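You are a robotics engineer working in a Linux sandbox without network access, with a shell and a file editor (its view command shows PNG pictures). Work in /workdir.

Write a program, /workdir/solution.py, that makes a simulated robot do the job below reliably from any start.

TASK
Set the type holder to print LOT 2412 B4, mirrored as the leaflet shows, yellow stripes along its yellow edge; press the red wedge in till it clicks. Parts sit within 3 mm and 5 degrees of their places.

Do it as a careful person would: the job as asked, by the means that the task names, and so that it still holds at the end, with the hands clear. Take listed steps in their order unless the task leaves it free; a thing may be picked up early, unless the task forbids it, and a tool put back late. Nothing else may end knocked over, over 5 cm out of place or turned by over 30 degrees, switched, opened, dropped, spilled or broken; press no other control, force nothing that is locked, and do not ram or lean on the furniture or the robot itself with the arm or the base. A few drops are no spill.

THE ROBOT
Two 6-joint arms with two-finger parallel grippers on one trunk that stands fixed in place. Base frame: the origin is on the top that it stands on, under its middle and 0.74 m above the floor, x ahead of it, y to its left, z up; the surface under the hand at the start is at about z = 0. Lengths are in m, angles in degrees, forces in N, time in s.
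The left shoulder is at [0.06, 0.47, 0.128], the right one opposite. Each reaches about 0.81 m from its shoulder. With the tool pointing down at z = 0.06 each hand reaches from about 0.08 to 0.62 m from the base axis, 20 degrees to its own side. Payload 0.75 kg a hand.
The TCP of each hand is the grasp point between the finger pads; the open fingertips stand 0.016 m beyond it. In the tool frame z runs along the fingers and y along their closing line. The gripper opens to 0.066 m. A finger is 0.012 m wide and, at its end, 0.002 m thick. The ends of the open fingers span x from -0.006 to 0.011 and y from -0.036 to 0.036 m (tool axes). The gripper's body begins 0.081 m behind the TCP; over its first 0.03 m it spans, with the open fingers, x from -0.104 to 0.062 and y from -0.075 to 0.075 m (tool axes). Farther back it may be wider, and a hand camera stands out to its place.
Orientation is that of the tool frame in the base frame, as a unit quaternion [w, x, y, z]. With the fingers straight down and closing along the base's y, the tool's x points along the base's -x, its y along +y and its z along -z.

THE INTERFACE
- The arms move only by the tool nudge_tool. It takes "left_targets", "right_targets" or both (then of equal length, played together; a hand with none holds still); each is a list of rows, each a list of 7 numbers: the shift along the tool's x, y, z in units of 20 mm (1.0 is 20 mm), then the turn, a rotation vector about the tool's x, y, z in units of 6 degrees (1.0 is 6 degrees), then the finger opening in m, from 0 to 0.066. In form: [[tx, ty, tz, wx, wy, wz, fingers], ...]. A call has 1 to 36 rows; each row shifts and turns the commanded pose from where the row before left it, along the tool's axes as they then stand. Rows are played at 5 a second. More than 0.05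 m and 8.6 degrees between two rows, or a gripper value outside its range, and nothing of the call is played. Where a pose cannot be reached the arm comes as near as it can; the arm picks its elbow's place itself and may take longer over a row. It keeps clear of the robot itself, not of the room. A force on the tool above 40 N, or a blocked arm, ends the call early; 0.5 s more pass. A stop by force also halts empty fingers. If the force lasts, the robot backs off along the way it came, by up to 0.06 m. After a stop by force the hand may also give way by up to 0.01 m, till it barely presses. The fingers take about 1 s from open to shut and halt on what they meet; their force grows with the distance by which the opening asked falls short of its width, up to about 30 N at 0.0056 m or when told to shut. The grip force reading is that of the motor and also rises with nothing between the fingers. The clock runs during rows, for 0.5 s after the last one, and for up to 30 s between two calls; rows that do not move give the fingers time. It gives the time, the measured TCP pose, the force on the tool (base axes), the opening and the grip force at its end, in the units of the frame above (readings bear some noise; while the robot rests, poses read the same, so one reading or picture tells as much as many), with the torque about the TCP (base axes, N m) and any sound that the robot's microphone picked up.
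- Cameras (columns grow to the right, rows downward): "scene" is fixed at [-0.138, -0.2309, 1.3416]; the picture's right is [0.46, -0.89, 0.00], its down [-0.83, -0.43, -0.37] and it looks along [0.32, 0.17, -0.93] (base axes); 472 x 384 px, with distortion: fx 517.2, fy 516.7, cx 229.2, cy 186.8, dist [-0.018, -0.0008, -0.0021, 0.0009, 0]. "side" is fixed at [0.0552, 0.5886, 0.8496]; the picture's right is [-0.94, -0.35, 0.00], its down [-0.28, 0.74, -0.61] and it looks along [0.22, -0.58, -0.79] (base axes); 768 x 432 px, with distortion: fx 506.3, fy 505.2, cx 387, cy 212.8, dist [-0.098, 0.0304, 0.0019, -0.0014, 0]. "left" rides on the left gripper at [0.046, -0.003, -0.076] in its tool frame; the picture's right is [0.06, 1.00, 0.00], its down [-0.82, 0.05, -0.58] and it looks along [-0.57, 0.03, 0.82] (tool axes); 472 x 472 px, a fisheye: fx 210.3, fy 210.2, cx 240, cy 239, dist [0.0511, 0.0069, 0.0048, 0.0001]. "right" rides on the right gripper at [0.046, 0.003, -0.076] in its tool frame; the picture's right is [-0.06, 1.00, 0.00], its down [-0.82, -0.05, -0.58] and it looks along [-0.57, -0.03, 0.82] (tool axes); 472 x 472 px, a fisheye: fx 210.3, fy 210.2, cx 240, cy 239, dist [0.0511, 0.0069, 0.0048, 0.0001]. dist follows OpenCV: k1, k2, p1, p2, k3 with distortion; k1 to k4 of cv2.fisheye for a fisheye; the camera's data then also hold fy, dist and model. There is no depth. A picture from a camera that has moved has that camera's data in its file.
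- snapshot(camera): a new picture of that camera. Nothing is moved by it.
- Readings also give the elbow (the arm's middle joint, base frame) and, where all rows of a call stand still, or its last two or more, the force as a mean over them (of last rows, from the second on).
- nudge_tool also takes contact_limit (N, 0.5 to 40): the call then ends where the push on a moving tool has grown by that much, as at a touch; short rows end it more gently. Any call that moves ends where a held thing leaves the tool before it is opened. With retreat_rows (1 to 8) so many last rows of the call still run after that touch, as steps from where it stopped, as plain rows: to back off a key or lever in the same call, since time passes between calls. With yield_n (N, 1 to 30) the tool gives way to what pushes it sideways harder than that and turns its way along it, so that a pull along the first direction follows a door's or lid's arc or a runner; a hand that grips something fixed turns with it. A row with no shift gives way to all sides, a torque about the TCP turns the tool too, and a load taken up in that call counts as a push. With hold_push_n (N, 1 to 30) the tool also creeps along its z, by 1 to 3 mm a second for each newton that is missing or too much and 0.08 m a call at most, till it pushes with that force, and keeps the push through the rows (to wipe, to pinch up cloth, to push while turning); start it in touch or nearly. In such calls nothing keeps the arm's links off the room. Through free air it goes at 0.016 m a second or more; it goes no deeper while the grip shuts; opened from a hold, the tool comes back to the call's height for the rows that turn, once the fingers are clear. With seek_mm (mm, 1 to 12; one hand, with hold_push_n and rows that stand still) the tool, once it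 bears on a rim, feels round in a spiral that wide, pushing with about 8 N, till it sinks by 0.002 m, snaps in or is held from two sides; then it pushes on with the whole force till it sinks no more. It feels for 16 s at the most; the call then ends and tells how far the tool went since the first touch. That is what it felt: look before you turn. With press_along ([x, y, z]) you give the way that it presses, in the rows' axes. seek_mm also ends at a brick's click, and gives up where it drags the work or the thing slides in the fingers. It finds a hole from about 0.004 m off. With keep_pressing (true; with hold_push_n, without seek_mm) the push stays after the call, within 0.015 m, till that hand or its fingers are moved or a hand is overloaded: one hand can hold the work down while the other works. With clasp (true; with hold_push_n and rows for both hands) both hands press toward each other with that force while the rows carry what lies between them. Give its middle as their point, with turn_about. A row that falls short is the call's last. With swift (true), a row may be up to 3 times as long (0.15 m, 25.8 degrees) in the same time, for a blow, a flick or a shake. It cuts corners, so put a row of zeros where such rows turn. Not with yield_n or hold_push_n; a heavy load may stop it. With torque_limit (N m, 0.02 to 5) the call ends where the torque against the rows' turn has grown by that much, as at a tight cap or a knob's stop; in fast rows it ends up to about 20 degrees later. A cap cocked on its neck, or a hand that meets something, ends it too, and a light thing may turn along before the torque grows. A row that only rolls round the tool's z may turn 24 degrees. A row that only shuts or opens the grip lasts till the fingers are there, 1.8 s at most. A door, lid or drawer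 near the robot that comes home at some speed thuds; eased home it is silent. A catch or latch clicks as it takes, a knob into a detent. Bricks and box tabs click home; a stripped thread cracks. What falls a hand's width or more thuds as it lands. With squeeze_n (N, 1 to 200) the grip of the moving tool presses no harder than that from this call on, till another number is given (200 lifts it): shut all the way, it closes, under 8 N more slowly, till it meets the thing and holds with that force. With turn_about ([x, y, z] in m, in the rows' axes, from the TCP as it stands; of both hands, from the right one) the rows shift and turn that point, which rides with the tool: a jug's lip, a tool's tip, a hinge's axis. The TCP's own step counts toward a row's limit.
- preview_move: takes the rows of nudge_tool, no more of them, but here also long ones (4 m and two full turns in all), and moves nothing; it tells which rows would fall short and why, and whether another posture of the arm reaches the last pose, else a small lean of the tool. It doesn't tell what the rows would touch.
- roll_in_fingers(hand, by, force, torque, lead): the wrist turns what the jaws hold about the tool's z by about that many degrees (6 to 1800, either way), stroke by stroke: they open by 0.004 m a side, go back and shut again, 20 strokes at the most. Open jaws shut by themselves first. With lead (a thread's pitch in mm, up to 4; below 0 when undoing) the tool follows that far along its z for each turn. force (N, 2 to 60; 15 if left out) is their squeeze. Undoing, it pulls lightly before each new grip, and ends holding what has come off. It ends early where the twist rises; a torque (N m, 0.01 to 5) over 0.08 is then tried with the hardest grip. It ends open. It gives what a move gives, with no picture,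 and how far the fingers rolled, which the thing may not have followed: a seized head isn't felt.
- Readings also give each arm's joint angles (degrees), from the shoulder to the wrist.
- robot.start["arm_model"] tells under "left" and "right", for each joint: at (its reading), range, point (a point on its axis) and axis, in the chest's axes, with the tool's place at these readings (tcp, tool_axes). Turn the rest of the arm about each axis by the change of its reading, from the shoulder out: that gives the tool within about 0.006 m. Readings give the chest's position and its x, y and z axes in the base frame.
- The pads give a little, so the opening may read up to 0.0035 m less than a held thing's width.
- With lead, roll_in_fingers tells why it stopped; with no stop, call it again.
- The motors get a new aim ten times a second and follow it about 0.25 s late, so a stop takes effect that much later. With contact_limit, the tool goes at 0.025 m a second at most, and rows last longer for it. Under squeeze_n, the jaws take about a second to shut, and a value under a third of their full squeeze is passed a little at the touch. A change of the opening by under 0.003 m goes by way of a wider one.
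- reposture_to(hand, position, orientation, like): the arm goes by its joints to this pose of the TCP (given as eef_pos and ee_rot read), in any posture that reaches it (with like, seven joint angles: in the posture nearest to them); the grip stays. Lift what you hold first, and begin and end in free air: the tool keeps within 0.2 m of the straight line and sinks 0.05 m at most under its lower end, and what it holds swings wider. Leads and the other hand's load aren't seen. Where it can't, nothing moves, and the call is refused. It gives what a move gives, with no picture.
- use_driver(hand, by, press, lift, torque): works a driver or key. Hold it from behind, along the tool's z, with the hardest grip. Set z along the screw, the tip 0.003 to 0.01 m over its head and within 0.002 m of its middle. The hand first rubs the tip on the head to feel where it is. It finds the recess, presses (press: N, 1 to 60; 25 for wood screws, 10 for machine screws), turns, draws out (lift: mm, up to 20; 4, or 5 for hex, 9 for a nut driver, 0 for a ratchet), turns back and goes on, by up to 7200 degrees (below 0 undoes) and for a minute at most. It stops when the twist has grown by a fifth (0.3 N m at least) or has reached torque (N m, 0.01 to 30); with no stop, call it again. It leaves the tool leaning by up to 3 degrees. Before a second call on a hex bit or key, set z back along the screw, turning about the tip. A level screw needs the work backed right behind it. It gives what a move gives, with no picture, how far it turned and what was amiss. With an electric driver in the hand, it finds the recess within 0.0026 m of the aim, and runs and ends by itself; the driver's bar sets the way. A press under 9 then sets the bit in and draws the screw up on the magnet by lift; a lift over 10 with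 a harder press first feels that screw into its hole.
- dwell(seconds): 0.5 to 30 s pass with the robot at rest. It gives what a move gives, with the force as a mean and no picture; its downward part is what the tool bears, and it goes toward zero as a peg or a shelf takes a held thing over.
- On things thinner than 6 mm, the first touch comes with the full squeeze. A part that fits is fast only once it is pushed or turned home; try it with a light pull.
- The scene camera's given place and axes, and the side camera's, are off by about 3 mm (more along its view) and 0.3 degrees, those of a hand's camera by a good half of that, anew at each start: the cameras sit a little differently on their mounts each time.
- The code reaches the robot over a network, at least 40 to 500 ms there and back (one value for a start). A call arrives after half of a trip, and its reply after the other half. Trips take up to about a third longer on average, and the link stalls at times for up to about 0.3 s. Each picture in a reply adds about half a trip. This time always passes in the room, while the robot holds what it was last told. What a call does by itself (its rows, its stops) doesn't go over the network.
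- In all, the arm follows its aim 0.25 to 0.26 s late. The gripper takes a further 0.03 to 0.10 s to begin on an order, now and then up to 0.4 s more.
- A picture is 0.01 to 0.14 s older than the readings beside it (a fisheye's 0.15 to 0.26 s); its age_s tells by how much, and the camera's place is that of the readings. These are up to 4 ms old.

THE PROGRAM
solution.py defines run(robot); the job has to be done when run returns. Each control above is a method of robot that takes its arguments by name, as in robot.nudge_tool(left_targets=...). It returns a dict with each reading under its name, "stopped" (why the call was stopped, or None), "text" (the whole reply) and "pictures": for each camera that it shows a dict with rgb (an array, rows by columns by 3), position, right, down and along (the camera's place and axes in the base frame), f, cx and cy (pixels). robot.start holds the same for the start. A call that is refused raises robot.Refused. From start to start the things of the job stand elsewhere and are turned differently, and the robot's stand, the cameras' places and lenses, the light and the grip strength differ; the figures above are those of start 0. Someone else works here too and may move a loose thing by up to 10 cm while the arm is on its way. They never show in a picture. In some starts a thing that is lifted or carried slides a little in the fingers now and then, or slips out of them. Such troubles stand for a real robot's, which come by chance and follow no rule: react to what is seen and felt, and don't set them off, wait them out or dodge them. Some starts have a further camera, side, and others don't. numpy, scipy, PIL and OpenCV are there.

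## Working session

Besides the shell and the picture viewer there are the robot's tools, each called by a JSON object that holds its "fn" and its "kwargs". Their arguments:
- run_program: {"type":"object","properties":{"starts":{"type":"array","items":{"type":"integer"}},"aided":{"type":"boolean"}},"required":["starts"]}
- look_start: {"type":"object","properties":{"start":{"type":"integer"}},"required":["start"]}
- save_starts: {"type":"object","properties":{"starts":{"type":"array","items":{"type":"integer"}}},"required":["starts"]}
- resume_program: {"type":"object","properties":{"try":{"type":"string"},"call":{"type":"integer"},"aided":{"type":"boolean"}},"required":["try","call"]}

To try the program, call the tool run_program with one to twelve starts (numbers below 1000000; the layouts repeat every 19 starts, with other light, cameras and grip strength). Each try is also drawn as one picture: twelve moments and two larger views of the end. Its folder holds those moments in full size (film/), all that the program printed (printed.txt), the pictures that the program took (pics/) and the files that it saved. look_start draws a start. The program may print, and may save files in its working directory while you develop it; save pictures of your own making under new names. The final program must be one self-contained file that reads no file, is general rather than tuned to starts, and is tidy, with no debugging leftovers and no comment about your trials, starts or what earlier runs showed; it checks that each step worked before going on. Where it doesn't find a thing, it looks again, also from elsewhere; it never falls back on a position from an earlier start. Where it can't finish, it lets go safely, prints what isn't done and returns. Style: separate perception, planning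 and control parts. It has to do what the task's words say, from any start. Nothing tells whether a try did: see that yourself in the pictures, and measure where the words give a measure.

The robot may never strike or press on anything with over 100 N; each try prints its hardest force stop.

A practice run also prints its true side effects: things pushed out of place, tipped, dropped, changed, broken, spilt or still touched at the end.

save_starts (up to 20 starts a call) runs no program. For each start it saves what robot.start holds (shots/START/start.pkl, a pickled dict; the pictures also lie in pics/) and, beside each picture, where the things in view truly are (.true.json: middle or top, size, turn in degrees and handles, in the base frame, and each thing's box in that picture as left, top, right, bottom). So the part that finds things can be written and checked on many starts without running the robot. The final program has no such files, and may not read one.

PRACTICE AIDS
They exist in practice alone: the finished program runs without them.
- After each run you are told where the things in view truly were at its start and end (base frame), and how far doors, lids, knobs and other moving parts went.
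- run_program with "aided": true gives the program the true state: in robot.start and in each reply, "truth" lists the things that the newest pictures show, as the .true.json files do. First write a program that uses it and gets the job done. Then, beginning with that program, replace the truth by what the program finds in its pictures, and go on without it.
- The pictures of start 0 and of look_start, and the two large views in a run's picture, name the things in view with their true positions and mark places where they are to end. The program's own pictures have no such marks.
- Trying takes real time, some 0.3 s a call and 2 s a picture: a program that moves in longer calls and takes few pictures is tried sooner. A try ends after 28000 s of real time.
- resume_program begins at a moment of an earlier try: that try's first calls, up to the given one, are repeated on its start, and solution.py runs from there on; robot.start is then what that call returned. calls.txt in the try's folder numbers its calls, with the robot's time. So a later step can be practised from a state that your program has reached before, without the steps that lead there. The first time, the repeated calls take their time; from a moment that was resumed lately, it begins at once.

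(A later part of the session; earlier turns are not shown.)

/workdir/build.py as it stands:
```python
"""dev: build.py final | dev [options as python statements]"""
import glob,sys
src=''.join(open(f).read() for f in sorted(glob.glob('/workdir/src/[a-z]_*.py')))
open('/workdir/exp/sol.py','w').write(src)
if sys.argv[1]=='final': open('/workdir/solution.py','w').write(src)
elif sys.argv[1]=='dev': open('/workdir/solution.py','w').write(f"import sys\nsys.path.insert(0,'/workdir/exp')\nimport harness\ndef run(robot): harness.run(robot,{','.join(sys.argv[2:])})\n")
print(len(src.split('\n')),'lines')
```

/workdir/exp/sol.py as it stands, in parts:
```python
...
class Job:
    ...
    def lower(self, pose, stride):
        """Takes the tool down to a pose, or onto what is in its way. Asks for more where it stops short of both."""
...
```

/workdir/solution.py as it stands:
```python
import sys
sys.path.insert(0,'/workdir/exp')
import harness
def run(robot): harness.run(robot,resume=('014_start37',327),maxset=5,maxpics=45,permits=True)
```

```bash
cd /workdir; cut -c1-190 runs/016_start37/trace.txt | grep -v "permits" | head -150; grep -c permits runs/016_start37/trace.txt; grep permits runs/016_start37/trace.txt | head -32
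```

```text
[327 0s] == advance 9 [0.0 0.0 0.0 0.0 -0.5 -0.5 -0.5 0.0 0.0] real 0s cpu 1s
[335 0s] pick B [80.1 353.7 2.3 68.1] left lean 20 swing 15 open 40 cost 4.2 -> [180.0 80.0 0.0 90.0] tilt 0
[337 716s]    glide approach z=52.4 err(tool) [0.1 -0.2 2.4 -0.2 0.7 0.5] F [0.2 -0.6 0.8] w 39.7
[338 716s] look#1 as_pla l [78 344 50] d=0.6/0.16 B
[340 719s]    glide pick z=42.0 err(tool) [-0.1 0.1 -0.3 0.1 -0.2 0.3] F [-0.1 -0.7 2.7] w 39.7
[341 721s]    glide pick z=34.0 err(tool) [-0.6 -0.4 -0.9 -0.1 0.3 0.1] F [-0.3 -0.4 2.4] w 39.7
[342 723s]    glide pick z=28.0 err(tool) [1.2 -0.3 -3.9 -0.1 0.3 0.2] F [0.0 -0.4 1.7] w 39.7
[343 723s] look#2 as_pla l [79 343 32] d=0.6/0.15 B
[345 726s]    glide pick z=34.1 err(tool) [-0.0 -0.1 -1.1 0.1 -0.7 0.3] F [-0.4 -4.3 -1.9] w 39.7
[346 727s] TEXT None ["left hand out of reach, approached as far as the arm can: row 3 (row 3: the arm would meet the robot's body; short by 0.004 m and 0.0 degrees)"]
[346 727s] PRINT Trying again: the left arm did not get there (out of reach)
[347 730s]    glide rise z=85.0 err(tool) [1.7 -1.3 3.6 0.1 0.7 0.2] F [-0.9 0.4 -3.6] w 39.7
[347 730s] == advance 9 [0.0 0.0 0.0 0.0 -0.5 -0.5 -0.5 0.0 0.0] real 29s cpu 4s
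[355 730s] pick B [80.1 354.1 2.0 68.4] left lean 34 swing 15 open 40 cost 5.3 -> [180.0 80.0 0.0 180.0] tilt 0
[357 738s]    glide approach z=50.7 err(tool) [-0.2 0.4 -1.0 -0.1 0.2 -0.2] F [-0.3 -0.6 2.3] w 39.7
[358 738s] look#3 as_pla l [79 341 51] d=0.6/0.16 B
[360 741s]    glide pick z=40.7 err(tool) [-0.0 0.2 0.1 0.0 -0.0 -0.1] F [-0.1 -0.6 1.9] w 39.7
[361 743s]    glide pick z=32.7 err(tool) [0.2 0.3 -0.6 -0.2 -0.1 0.1] F [-0.9 -0.4 1.5] w 39.7
[362 745s]    glide pick z=26.7 err(tool) [0.3 -0.0 0.3 0.3 0.1 0.0] F [-0.9 0.0 3.2] w 39.7
[363 745s] look#4 as_pla l [79 342 27] d=0.6/0.16 B
[365 748s]    fingers 0 -> 29.5
[365 748s] forget B [80.1 354.0 1.8 68.0]
[366 750s]    glide rise z=85.0 err(tool) [-1.0 -0.5 -0.7 0.0 -0.3 0.3] F [-0.3 0.0 -2.8] w 29.5
[368 754s] look#5 look_a l [190 83 82] d=0.4/0.15 wedge H[271.5 24.9 -0.0 -94.7] load seat[-5.1 0.6 28.2] p34 inH[-51.4 -97.6 55.8 -85.6] err[-1.9 1.3 -0.2] tilt 1/1
[369 758s]    glide put_down z=41.2 err(tool) [-1.7 -2.5 -0.3 0.2 0.1 0.1] F [0.3 -1.1 1.6] w 29.1
[370 760s]    glide put_down z=31.2 err(tool) [0.5 -0.6 -0.7 0.1 0.1 -0.3] F [0.4 -0.1 1.3] w 29.1
[371 762s]    glide lower z=25.0 err(tool) [0.8 0.4 -0.4 0.1 -0.0 0.2] F [0.8 0.5 4.3] w 29.1
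[372 763s]    fingers 39 -> 39.1
[373 766s]    glide rise z=85.0 err(tool) [-1.1 1.2 2.9 -0.4 -0.0 -0.0] F [-1.4 0.5 -2.3] w 39.1
[374 766s] look#6 put_do l [190 81 82] d=0.4/0.14 wedge,B H[271.4 24.8 -0.0 -94.8]
[374 766s] == advance 9 [0.0 0.0 0.0 0.0 -0.5 -0.5 -0.5 0.0 0.0] real 74s cpu 11s
[374 766s] pick B [181.0 79.8 0.7 -178.2] left lean 0 swing 0 open 42 cost 0.0 -> slot
[376 772s]    glide approach z=51.2 err(tool) [0.3 -0.1 -2.4 0.2 -0.1 -0.5] F [0.4 -1.0 1.3] w 42.2
[377 772s] look#7 as_pla l [184 79 53] d=0.5/0.14 B H[271.6 25.0 -0.0 -94.7]
[378 776s]    glide pick z=41.4 err(tool) [-0.4 0.6 0.7 0.2 -0.1 0.1] F [-0.1 0.1 0.9] w 42.2
[379 778s]    glide pick z=33.4 err(tool) [-0.4 0.4 0.2 -0.3 0.0 -0.1] F [0.2 0.1 1.1] w 42.2
[380 779s]    glide pick z=27.4 err(tool) [-0.8 -1.0 -0.5 0.2 -0.1 -0.1] F [-0.7 -0.7 0.2] w 42.2
[381 779s] look#8 as_pla l [185 79 28] d=0.5/0.14 B H[271.9 25.0 -0.0 -94.4]
[382 781s]    fingers 0 -> 26.7
[382 781s] forget B [180.2 79.5 0.9 -177.9]
[383 784s]    glide rise z=85.0 err(tool) [1.3 1.5 2.6 -0.3 0.0 0.0] F [1.2 -0.6 -2.0] w 26.7
[385 787s] look#9 look_a l [277 83 87] d=0.4/0.13 7 H[271.1 25.3 -0.0 -95.0] load seat[4.5 -0.2 26.5] p0 inH[-53.5 1.1 60.2 0.5] err[-0.5 1.9 0.2] tilt 0/0
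[385 787s]    row ???++++++ [0.0 0.0 0.0 0.0 0.0 0.0 -0.5 0.0 0.0]
[386 791s]    glide insert z=68.5 err(tool) [0.5 -1.4 -0.1 0.1 0.1 -0.5] F [0.5 -1.8 1.8] w 26.7
[387 792s]    glide insert z=59.5 err(tool) [0.4 1.0 -0.6 0.0 0.0 0.2] F [0.4 -1.0 2.2] w 26.7
[388 794s]    glide insert z=52.5 err(tool) [-0.0 1.0 0.2 -0.1 0.0 0.1] F [-0.8 0.4 1.1] w 26.7
[389 794s] look#10 look_a l [275 83 52] d=0.4/0.13 7 H[271.2 25.3 -0.0 -94.9] load seat[4.4 -0.2 26.8] p0 inH[-53.2 -1.1 25.4 -0.3] err[-0.4 1.7 0.4] tilt 0/0
[389 794s]    row ????+++++ [0.0 0.0 0.0 0.0 0.0 0.0 -0.5 0.0 0.0]
[390 797s]    glide insert z=50.3 err(tool) [-0.3 -0.7 -0.2 0.3 -0.1 -0.0] F [-1.8 2.4 -0.5] w 26.7
[391 799s]    glide lower z=43.8 err(tool) [0.1 -0.2 0.6 -0.2 -0.0 -0.1] F [-0.5 -0.6 2.0] w 26.7
[392 801s]    glide insert z=41.6 err(tool) [-0.0 -0.2 -1.2 -0.3 0.1 -0.1] F [0.1 -0.3 1.6] w 26.7
[393 803s]    glide lower z=41.6 err(tool) [0.1 -0.5 0.7 0.2 0.3 -0.2] F [-2.6 6.3 1.2] w 26.7
[394 803s] look#11 look_a l [276 78 41] d=0.4/0.13 7 H[271.5 25.4 -0.0 -94.8] load seat[4.5 -0.2 26.6] p0 inH[-48.0 0.5 14.5 -0.1] err[-0.2 1.8 0.5] tilt 0/1
[394 803s]    row ????+++++ [0.0 0.0 0.0 0.0 0.0 0.0 0.0 0.5 0.0]
[395 806s]    fingers 37 -> 36.9
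[396 808s]    glide rise z=85.0 err(tool) [-0.6 1.0 4.0 -0.4 -0.4 0.1] F [-0.4 0.7 -2.4] w 36.9
[397 808s] look#12 check_ l [276 79 81] d=0.4/0.13 7 H[271.5 25.2 -0.0 -94.9]
[397 808s]    row ???+++++++ [0.0 0.0 0.0 0.0 0.0 0.0 0.0 0.0 0.0 0.0]
[397 808s] == advance 10 [0.0 0.0 0.0 0.0 0.0 0.0 0.0 0.0 0.0 0.0] real 129s cpu 18s
[397 808s] pick 4 [408.0 -363.5 -1.3 -170.1] right lean 24 swing 0 open 42 cost 2.7 -> slot
[400 822s]    glide approach z=48.5 err(tool) [-0.2 -1.9 -0.5 0.3 0.1 0.0] F [1.0 0.3 1.9] w 41.8
[401 822s] look#13 as_pla r [399 -363 49] d=0.9/0.21 4
[402 825s]    glide pick z=38.4 err(tool) [0.7 0.6 0.1 -0.2 0.0 -0.2] F [0.3 -1.1 1.5] w 41.8
[403 827s]    glide pick z=30.4 err(tool) [-0.9 -0.6 0.5 0.1 -0.3 -0.1] F [0.3 0.8 0.9] w 41.8
[404 828s]    glide pick z=24.4 err(tool) [-0.1 0.2 -0.1 -0.1 -0.0 0.0] F [0.4 -0.9 1.7] w 41.8
[405 828s] look#14 as_pla r [400 -365 24] d=0.9/0.21 4
[406 831s]    fingers 0 -> 26.7
[406 831s] forget 4 [407.8 -363.8 -1.2 -170.3]
[407 833s]    glide rise z=85.0 err(tool) [1.5 2.3 -0.6 -0.4 0.5 0.3] F [0.5 0.1 -3.5] w 26.7
[410 844s] look#15 look_a r [281 84 81] d=0.4/0.16 7,8 H[272.2 25.3 -0.0 -94.7] load seat[-2.5 0.1 25.6] p24 inH[-66.8 4.1 56.4 -0.4] err[0.2 1.9 1.4] tilt 1/2
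[410 844s]    row +++?+++++? [0.0 0.0 0.0 0.0 0.0 0.0 0.0 0.0 0.0 0.0]
[411 848s]    glide insert z=66.3 err(tool) [0.9 -0.2 0.6 -0.1 -0.2 -0.3] F [0.2 0.7 0.3] w 26.7
[412 850s]    glide insert z=57.3 err(tool) [-0.5 0.1 0.2 -0.5 0.1 -0.1] F [0.6 1.0 1.1] w 26.7
[413 851s]    glide insert z=50.3 err(tool) [-1.3 -0.8 1.3 0.3 -0.1 0.3] F [-0.6 -1.9 0.3] w 26.7
[414 851s] look#16 look_a r [276 85 49] d=0.4/0.16 8 H[272.2 25.3 -0.0 -94.8] load seat[-2.4 0.1 25.0] p24 inH[-67.8 -1.0 24.9 -0.0] err[0.0 1.1 1.9] tilt 0/1
[414 851s]    row ????++++++ [0.0 0.0 0.0 0.0 0.0 0.0 0.0 0.5 0.0 0.0]
[415 855s]    glide insert z=47.2 err(tool) [1.8 0.3 -0.8 0.1 0.1 0.1] F [-1.7 -4.4 -0.7] w 26.7
[416 857s]    glide lower z=40.7 err(tool) [-1.1 -0.2 -1.1 -0.0 -0.0 -0.2] F [0.1 1.5 1.5] w 26.7
[417 858s]    glide insert z=38.5 err(tool) [0.7 0.2 -2.3 -0.1 0.2 -0.2] F [-2.4 -3.8 0.9] w 26.7
[418 860s]    glide lower z=38.5 err(tool) [0.2 -0.3 -0.6 -0.3 0.4 -0.1] F [2.1 6.4 0.6] w 26.7
[419 860s] look#17 look_a r [277 82 39] d=0.4/0.16 8 H[272.2 25.2 -0.0 -94.8] load seat[-2.6 0.1 25.1] p24 inH[-64.8 -0.1 15.5 -0.2] err[0.2 1.7 1.5] tilt 1/0
[419 860s]    row ????++++++ [0.0 0.0 0.0 0.0 0.0 0.0 0.0 0.5 0.0 0.0]
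[420 864s]    fingers 37 -> 36.9
[421 867s]    glide rise z=85.0 err(tool) [-3.7 0.2 3.6 -0.2 -0.6 0.1] F [1.0 1.7 -2.0] w 36.9
[422 867s] look#18 check_ r [277 80 80] d=0.4/0.15 7,8 H[271.9 25.6 -0.0 -94.9]
[422 867s]    row +++?+++++++ [0.0 0.0 0.0 0.0 0.0 0.0 0.0 0.0 0.0 0.0 0.0]
[422 867s] == advance 11 [0.0 0.0 0.0 0.0 0.0 0.0 0.0 0.0 0.0 0.0 0.0] real 195s cpu 27s
[422 867s] pick wedge [82.0 -135.1 0.9 126.2] right lean 24 swing 0 open 42 cost 2.0 -> slot
[424 878s]    glide approach z=56.5 err(tool) [1.9 -0.2 1.5 -0.1 0.2 0.5] F [0.1 0.6 1.8] w 41.8
[425 878s] look#19 as_pla r [84 -138 54] d=0.6/0.15 wedge
[426 881s]    glide pick z=46.5 err(tool) [-0.9 -0.2 0.6 -0.2 -0.1 -0.1] F [0.1 0.8 1.0] w 41.8
[427 882s]    glide pick z=38.5 err(tool) [-0.8 0.3 -0.2 -0.3 0.0 -0.3] F [0.3 0.5 1.5] w 41.8
[428 884s]    glide pick z=32.5 err(tool) [0.4 -0.4 -0.4 0.3 0.2 0.1] F [1.3 0.5 2.1] w 41.8
[429 884s] look#20 as_pla r [84 -137 33] d=0.6/0.15 wedge
[430 886s]    fingers 0 -> 26.7
[430 886s] forget wedge [82.1 -134.9 0.9 126.2]
[431 888s]    glide rise z=85.0 err(tool) [-0.3 1.5 -0.6 0.1 -0.8 -0.3] F [-0.5 0.0 -2.4] w 26.7
[433 892s] look#21 look_a r [280 107 79] d=0.4/0.14 7 H[271.7 25.8 -0.0 -94.7] load seat[10.5 0.1 29.6] p-24 inH[-83.9 1.7 47.8 179.5] err[0.1 1.3 -0.8] tilt 1/1
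[433 892s]    row ???????++++ [0.0 0.0 0.0 0.0 0.0 0.0 0.0 0.5 0.0 0.0 0.0]
[434 896s]    glide insert z=73.3 err(tool) [2.7 0.8 5.3 -0.1 0.5 0.5] F [2.9 6.6 0.2] w 26.7
[435 897s]    glide insert z=64.3 err(tool) [0.3 -0.1 0.3 0.0 0.0 -0.3] F [2.5 6.4 -1.0] w 26.7
[436 899s]    glide insert z=57.3 err(tool) [-1.8 -0.9 -4.2 0.2 -0.2 -0.0] F [0.0 1.0 1.0] w 26.7
[437 901s]    glide insert z=57.3 err(tool) [2.7 0.2 3.6 -0.1 0.1 0.2] F [2.1 6.9 -0.4] w 26.7
[438 901s] look#22 look_a r [278 104 53] d=0.4/0.14 7 H[271.7 25.7 -0.0 -94.8] load seat[10.6 0.1 29.8] p-24 inH[-80.7 -0.2 21.3 -179.9] err[-0.8 2.0 -0.3] tilt 0/0
[438 901s]    row ???????++++ [0.0 0.0 0.0 0.0 0.0 0.0 0.0 0.5 0.0 0.0 0.5]
[439 904s]    glide insert z=55.0 err(tool) [-0.7 -0.6 -1.2 0.1 -0.0 0.1] F [1.3 1.8 -1.2] w 26.7
[440 906s]    glide lower z=48.5 err(tool) [0.6 -0.4 0.2 0.2 -0.2 0.1] F [-0.5 -1.6 -0.4] w 26.7
[441 908s]    glide insert z=46.3 err(tool) [-0.8 0.0 -1.8 0.2 -0.2 0.1] F [-1.8 -4.1 -0.5] w 26.7
[442 910s] TEXT None ['heard: snap']
[442 910s]    bear [-0.7 -1.6 -6.8] F [2.9 7.4 8.1] [278.7 105.1 45.3]
[443 912s]    bear [1.2 3.0 4.9] F [-1.4 -2.3 4.2] [278.8 105.2 45.3]
[444 913s]    fingers 37 -> 36.9
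[445 915s]    glide rise z=85.0 err(tool) [2.0 -0.0 4.5 -0.3 0.3 0.1] F [-0.3 -0.2 -1.4] w 36.9
[446 915s] look#23 check_ r [279 105 80] d=0.4/0.14 7 H[271.9 25.6 -0.1 -94.7]
[446 915s]    row ???????+++++ [0.0 0.0 0.0 0.0 0.0 0.0 0.0 0.5 0.0 0.0 0.5 0.0]
[449 928s] look#24 view l [297 -49 101] d=0.4/0.14 3 H[271.6 25.0 -0.1 -94.7]
[449 928s]    row +++++++++++? [0.0 0.0 0.0 0.0 0.0 0.0 -0.5 0.0 0.0 -0.5 -0.5 0.0]
[451 937s] PRINT Done: the row is set and the wedge has clicked.
[451 937s] PRINT end real 271s cpu 35s pics 24
20
[328 0s]    permits False [76.1 344.4 25.1]
[329 0s]    permits True [78.8 343.7 25.1]
[330 0s]    permits True [75.3 342.3 23.6]
[331 0s]    permits True [78.5 341.5 23.6]
[332 0s]    permits True [74.9 341.2 22.0]
[333 0s]    permits True [78.4 340.2 22.0]
[334 0s]    permits True [85.1 342.3 25.1]
[335 0s]    permits True [85.9 340.2 23.6]
[339 716s]    permits True [78.8 344.1 24.7]
[344 723s]    permits True [78.9 344.2 24.9]
[348 730s]    permits False [76.2 344.8 24.9]
[349 730s]    permits True [78.9 344.2 24.9]
[350 730s]    permits True [75.4 342.7 23.4]
[351 730s]    permits True [78.6 341.9 23.4]
[352 730s]    permits True [75.0 341.6 21.7]
[353 730s]    permits True [78.5 340.7 21.7]
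[354 730s]    permits True [85.2 342.7 24.9]
[355 730s]    permits True [86.0 340.7 23.4]
[359 738s]    permits True [78.6 341.9 23.3]
[364 745s]    permits True [78.5 341.8 23.1]
```

```bash
cd /workdir && sed -n '/^\[5[0-9] /,/^\[121 /p' runs/014_start32/trace.txt | grep -v "glide" | cut -c1-200; echo; sed -n '/^\[27[5-9] /,/^\[310 /p' runs/014_start26/trace.txt | grep -v "glide" | cut -c1-200; echo;  sed -n '/^\[34[5-9] /,/^\[438 /p' runs/014_start20/trace.txt | grep -v "glide" | cut -c1-200
```

```text
[50 121s] look#24 search r [512 -233 161] d=1.1/0.23 space
[52 127s] look#25 search r [471 -122 148] d=1.0/0.30 3,4,space,None:side
[55 139s] look#26 search r [-18 -157 155] d=0.8/0.23  H[192.2 -17.8 0.0 173.4]
[57 145s] look#27 search r [434 -265 128] d=1.0/0.21 3,4,2,4,space,None:side,None:end H[192.5 -17.4 0.0 173.4]
[59 149s] forget 4 [362.2 -87.3 1.2 153.0]
[59 149s] look#28 search r [449 -45 146] d=0.8/0.20 B,4,space,None:side H[192.7 -17.7 0.0 173.5]
[61 152s] look#29 search r [458 -211 122] d=0.9/0.20 3,4,space,None:side,None:end,None:end,None:end
[61 152s] surveyed 7(343,144,4) 8(281,105,4) 3(312,-240,4) 1(314,329,0) space(196,211,-0) B(433,143,1) None:down(335,542,2) 4(360,-90,0) T(190,128,2) O(191,83,1) 5(312,-320,3) 2(229,-520,-1) 2(379,-37
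[61 152s] == advance 0 [] real 268s cpu 49s
[63 173s] look#30 view r [394 -234 86] d=0.7/0.20 3,4,5,2,4,None:side
[63 173s] pick None:side [441.7 -232.0 2.2 -176.9] right lean 34 open 42 cost 5.2 -> [287.2 -140.0 9.5 0.0] tilt 68
[66 180s] look#31 as_pla r [439 -232 50] d=0.8/0.21 space
[66 180s] forget None:side [441.7 -232.0 2.2 -176.9]
[66 180s] == advance 0 [] real 290s cpu 53s
[69 184s] look#32 view r [430 -316 75] d=0.9/0.20 2,4
[72 189s] look#33 view r [432 -259 78] d=0.7/0.21 space
[74 193s] look#34 view r [429 -317 75] d=0.8/0.19 2,4
[77 199s] look#35 view r [432 -258 79] d=0.7/0.20 space,None:side
[79 205s] look#36 view r [433 -317 76] d=0.9/0.19 5,2,space,None:side
[79 205s] pick None:side [449.9 -261.0 -0.4 -176.1] right lean 34 open 42 cost 6.5 -> [287.2 -140.0 9.5 0.0] tilt 68
[83 214s] look#37 as_pla r [447 -260 46] d=0.7/0.20 space,None:side
[83 214s] == advance 0 [] real 336s cpu 59s
[83 214s] pick None:side [450.5 -260.5 -0.3 3.0] right lean 12 open 42 cost 7.4 -> [360.0 0.0 0.0 90.0] tilt 0
[87 225s] look#38 as_pla r [444 -262 44] d=0.8/0.19 3,5,space,None:side
[91 230s] look#39 as_pla r [444 -261 19] d=0.8/0.19 None:side
[92 232s]    fingers 0 -> 26.8
[92 232s] forget None:side [450.2 -260.8 -0.0 4.1]
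[95 243s] look#40 look_a r [360 -7 83] d=0.6/0.18 8,3,4,O,4 H[192.4 -17.6 0.0 173.4] load seat[2.5 0.1 19.3] p12 inH[-165.1 -35.9 64.3 -83.3]
[99 251s]    fingers 37 -> 36.9
[101 253s] look#41 put_do r [360 -6 83] d=0.6/0.17 8,3,4,O,4,None:side H[192.5 -17.7 -0.0 173.5]
[101 253s] == advance 0 [] real 394s cpu 65s
[103 261s] look#42 view r [374 -56 78] d=0.6/0.16 4,4,space,None:side
[103 261s] pick None:side [361.1 -0.1 0.6 89.5] left lean 34 open 42 cost 6.6 -> [123.6 73.7 9.5 -60.0] tilt 68
[107 274s] look#43 as_pla l [361 4 47] d=0.7/0.20 4,None:side H[192.3 -17.8 -0.0 173.4]
[111 279s] look#44 as_pla l [360 4 22] d=0.7/0.20 None:side
[112 281s]    fingers 0 -> 26.8
[112 281s] forget None:side [360.8 0.1 -0.0 89.3]
[115 288s] look#45 look_a l [116 89 89] d=0.6/0.21 7,8,O H[192.0 -17.9 -0.0 173.5] load seat[9.4 0.4 19.6] p-34 inH[76.8 -82.6 78.1 127.2]
[119 295s]    fingers 37 -> 36.9
[121 297s] look#46 put_do l [110 90 88] d=0.6/0.19 7,8,O,L H[191.8 -18.0 -0.0 173.5]

[277 522s] look#83 look_a l [293 -15 40] d=0.4/0.15 3,5 H[292.7 -19.0 0.0 -93.1] load seat[2.6 0.1 24.6] p1 inH[-6.4 -0.0 15.1 0.2] err[0.6 1.4 0.1] tilt 0/1
[277 522s]    row ????++ [0.0 0.0 0.5 0.0 1.0 1.0]
[278 525s]    fingers 37 -> 36.8
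[280 527s] look#84 check_ l [293 -15 80] d=0.4/0.15 3,4 H[292.6 -19.1 0.0 -93.2]
[280 527s]    row +++?+++ [0.0 0.0 0.5 0.0 0.0 0.0 -0.5]
[280 527s] == advance 7 [0.0 0.0 0.5 0.0 0.0 0.0 -0.5] real 848s cpu 97s
[283 535s] look#85 view r [343 -271 82] d=0.5/0.18 3,None:side,5
[283 535s] pick None:side [393.0 -272.3 -0.7 -5.3] right lean 34 open 42 cost 6.6 -> [420.0 -172.8 9.5 90.0] tilt 68
[286 545s] look#86 as_pla r [396 -274 44] d=0.7/0.21 
[286 545s] forget None:side [393.0 -272.3 -0.7 -5.3]
[286 545s] == advance 7 [0.0 0.0 0.5 0.0 0.0 0.0 -0.5] real 873s cpu 100s
[289 553s] look#87 search r [438 -257 163] d=0.6/0.16 wedge,None:side H[292.6 -19.2 0.0 -93.1]
[291 557s] look#88 view r [365 -349 87] d=0.6/0.17 3,5,None:side
[293 562s] look#89 view r [450 -353 79] d=0.8/0.20 None:side
[293 562s] pick None:side [408.6 -327.4 1.1 -7.0] right lean 34 open 42 cost 7.7 -> [447.2 -240.0 9.5 0.0] tilt 68
[296 570s] look#90 as_pla r [412 -329 48] d=0.8/0.21 None:side
[300 574s] look#91 as_pla r [414 -327 21] d=0.8/0.20 None:side
[301 576s]    fingers 0 -> 26.8
[301 576s] forget None:side [408.6 -327.2 0.0 -6.3]
[304 581s] look#92 look_a r [429 -241 86] d=0.6/0.17 4 load seat[7.1 0.1 19.1] p-34
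[308 589s]    fingers 37 -> 36.8
[310 591s] look#93 put_do r [430 -240 87] d=0.6/0.17 4,2

[347 675s] look#97 look_a l [393 32 39] d=0.4/0.13  H[385.4 82.8 -0.1 98.5] load seat[2.1 0.1 25.0] p1 inH[-49.1 0.3 13.9 -0.2] err[1.2 -0.1 -0.1] tilt 0/1
[347 675s]    row ????+++++ [0.0 0.0 0.0 0.0 -0.5 -0.4 -0.4 -0.4 -1.4]
[348 677s]    fingers 37 -> 36.9
[350 679s] look#98 check_ l [392 34 78] d=0.4/0.13 None:side H[385.2 82.8 -0.1 98.5]
[350 679s]    row ???+++++++ [0.0 0.0 0.0 0.0 -0.1 -0.1 -0.1 -0.1 -0.1 -0.1]
[350 679s] == advance 10 [0.0 0.0 0.0 0.0 -0.1 -0.1 -0.1 -0.1 -0.1 -0.1] real 1035s cpu 106s
[352 684s] look#99 view l [245 1 85] d=0.5/0.15 3,None:side
[352 684s] pick None:side [295.4 3.2 -0.9 -0.5] left lean 0 open 35 cost 6.6 -> [220.0 80.0 0.0 90.0] tilt 0
[355 693s] look#100 as_pla l [296 -1 43] d=0.4/0.13 5,None:side H[385.5 82.9 -0.1 98.6]
[359 699s] look#101 as_pla l [296 0 18] d=0.4/0.13 None:side H[385.5 83.1 -0.1 98.7]
[360 701s]    fingers 0 -> 20.9
[360 701s] forget None:side [295.4 3.1 -1.1 -0.4]
[363 706s] look#102 look_a l [224 78 88] d=0.5/0.15 8,3 H-missed load seat[3.1 -1.0 17.8] p-0
[367 715s]    fingers 31 -> 30.8
[369 717s] look#103 put_do l [223 78 87] d=0.5/0.15 8,3 H-missed
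[369 717s] == advance 10 [0.0 0.0 0.0 0.0 -0.1 -0.1 -0.1 -0.1 -0.1 -0.1] real 1098s cpu 114s
[371 722s] look#104 view l [425 107 187] d=0.4/0.15 7,8 H[385.4 82.9 -0.1 98.6]
[373 728s] look#105 search l [191 104 167] d=0.5/0.14 None:side H[385.4 82.9 -0.1 98.6]
[376 737s] look#106 view r [238 24 75] d=0.5/0.21 None:side H-missed
[376 737s] pick None:side [221.8 77.2 1.8 -89.3] right lean 34 open 42 cost 3.3 -> [192.3 -20.0 10.0 180.0] tilt 79
[380 749s] look#107 as_pla r [223 68 44] d=0.6/0.19 None:side H-missed
[384 754s] look#108 as_pla r [221 69 18] d=0.6/0.19 None:side H-missed
[385 757s]    fingers 0 -> 27.0
[385 757s] forget None:side [220.3 78.8 0.6 -89.6]
[388 767s] look#109 look_a r [206 -18 86] d=0.6/0.22  H-missed load seat[-1.4 0.4 19.1] p34
[392 775s]    fingers 37 -> 36.9
[394 777s] look#110 put_do r [209 -20 85] d=0.6/0.22 None:down H-missed
[394 777s] == advance 10 [0.0 0.0 0.0 0.0 -0.1 -0.1 -0.1 -0.1 -0.1 -0.1] real 1170s cpu 123s
[397 790s] look#111 view l [344 82 184] d=0.4/0.15 7 H[385.4 82.9 -0.1 98.6]
[400 802s] look#112 view r [198 -42 81] d=0.7/0.19 None:down H-missed
[400 802s] pick None:down [203.2 -19.1 0.7 -1.3] left lean 34 open 42 cost 4.1 -> [220.0 70.0 7.7 -90.0] tilt 79
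[404 815s] look#113 as_pla l [212 -19 43] d=0.5/0.15 None:down H-missed
[408 821s] look#114 as_pla l [212 -20 20] d=0.5/0.15 None:down H-missed
[409 824s]    fingers 0 -> 27.0
[409 824s] forget None:down [202.7 -19.5 1.4 -1.0]
[412 831s] look#115 look_a l [221 85 95] d=0.5/0.15  H-missed load seat[-1.8 -0.2 21.0] p34
[416 839s]    fingers 37 -> 36.9
[418 841s] look#116 put_do l [217 90 87] d=0.5/0.15 3,None:side H-missed
[418 841s] == advance 10 [0.0 0.0 0.0 0.0 -0.1 -0.1 -0.1 -0.1 -0.1 -0.1] real 1243s cpu 133s
[421 852s] look#117 view r [358 40 177] d=0.5/0.17 None:side H[385.3 82.9 -0.1 98.7]
[421 852s] pick None:side [221.2 81.3 -0.4 -90.6] right lean 34 open 42 cost 4.4 -> [192.3 -20.0 10.0 180.0] tilt 79
[424 860s] look#118 as_pla r [222 72 40] d=0.5/0.19 None:side
[428 866s] look#119 as_pla r [221 72 17] d=0.5/0.19 None:side
[429 869s]    fingers 0 -> 27.0
[429 869s] forget None:side [221.0 81.5 -0.2 -89.2]
[432 879s] look#120 look_a r [206 -19 86] d=0.6/0.22  load seat[-0.7 0.3 18.4] p34
[436 886s]    fingers 37 -> 36.9
[438 888s] look#121 put_do r [206 -20 84] d=0.6/0.22 4
```

```bash
cd /workdir
python3 build.py dev maxset=6 maxpics=200
```

```text
2158 lines
```

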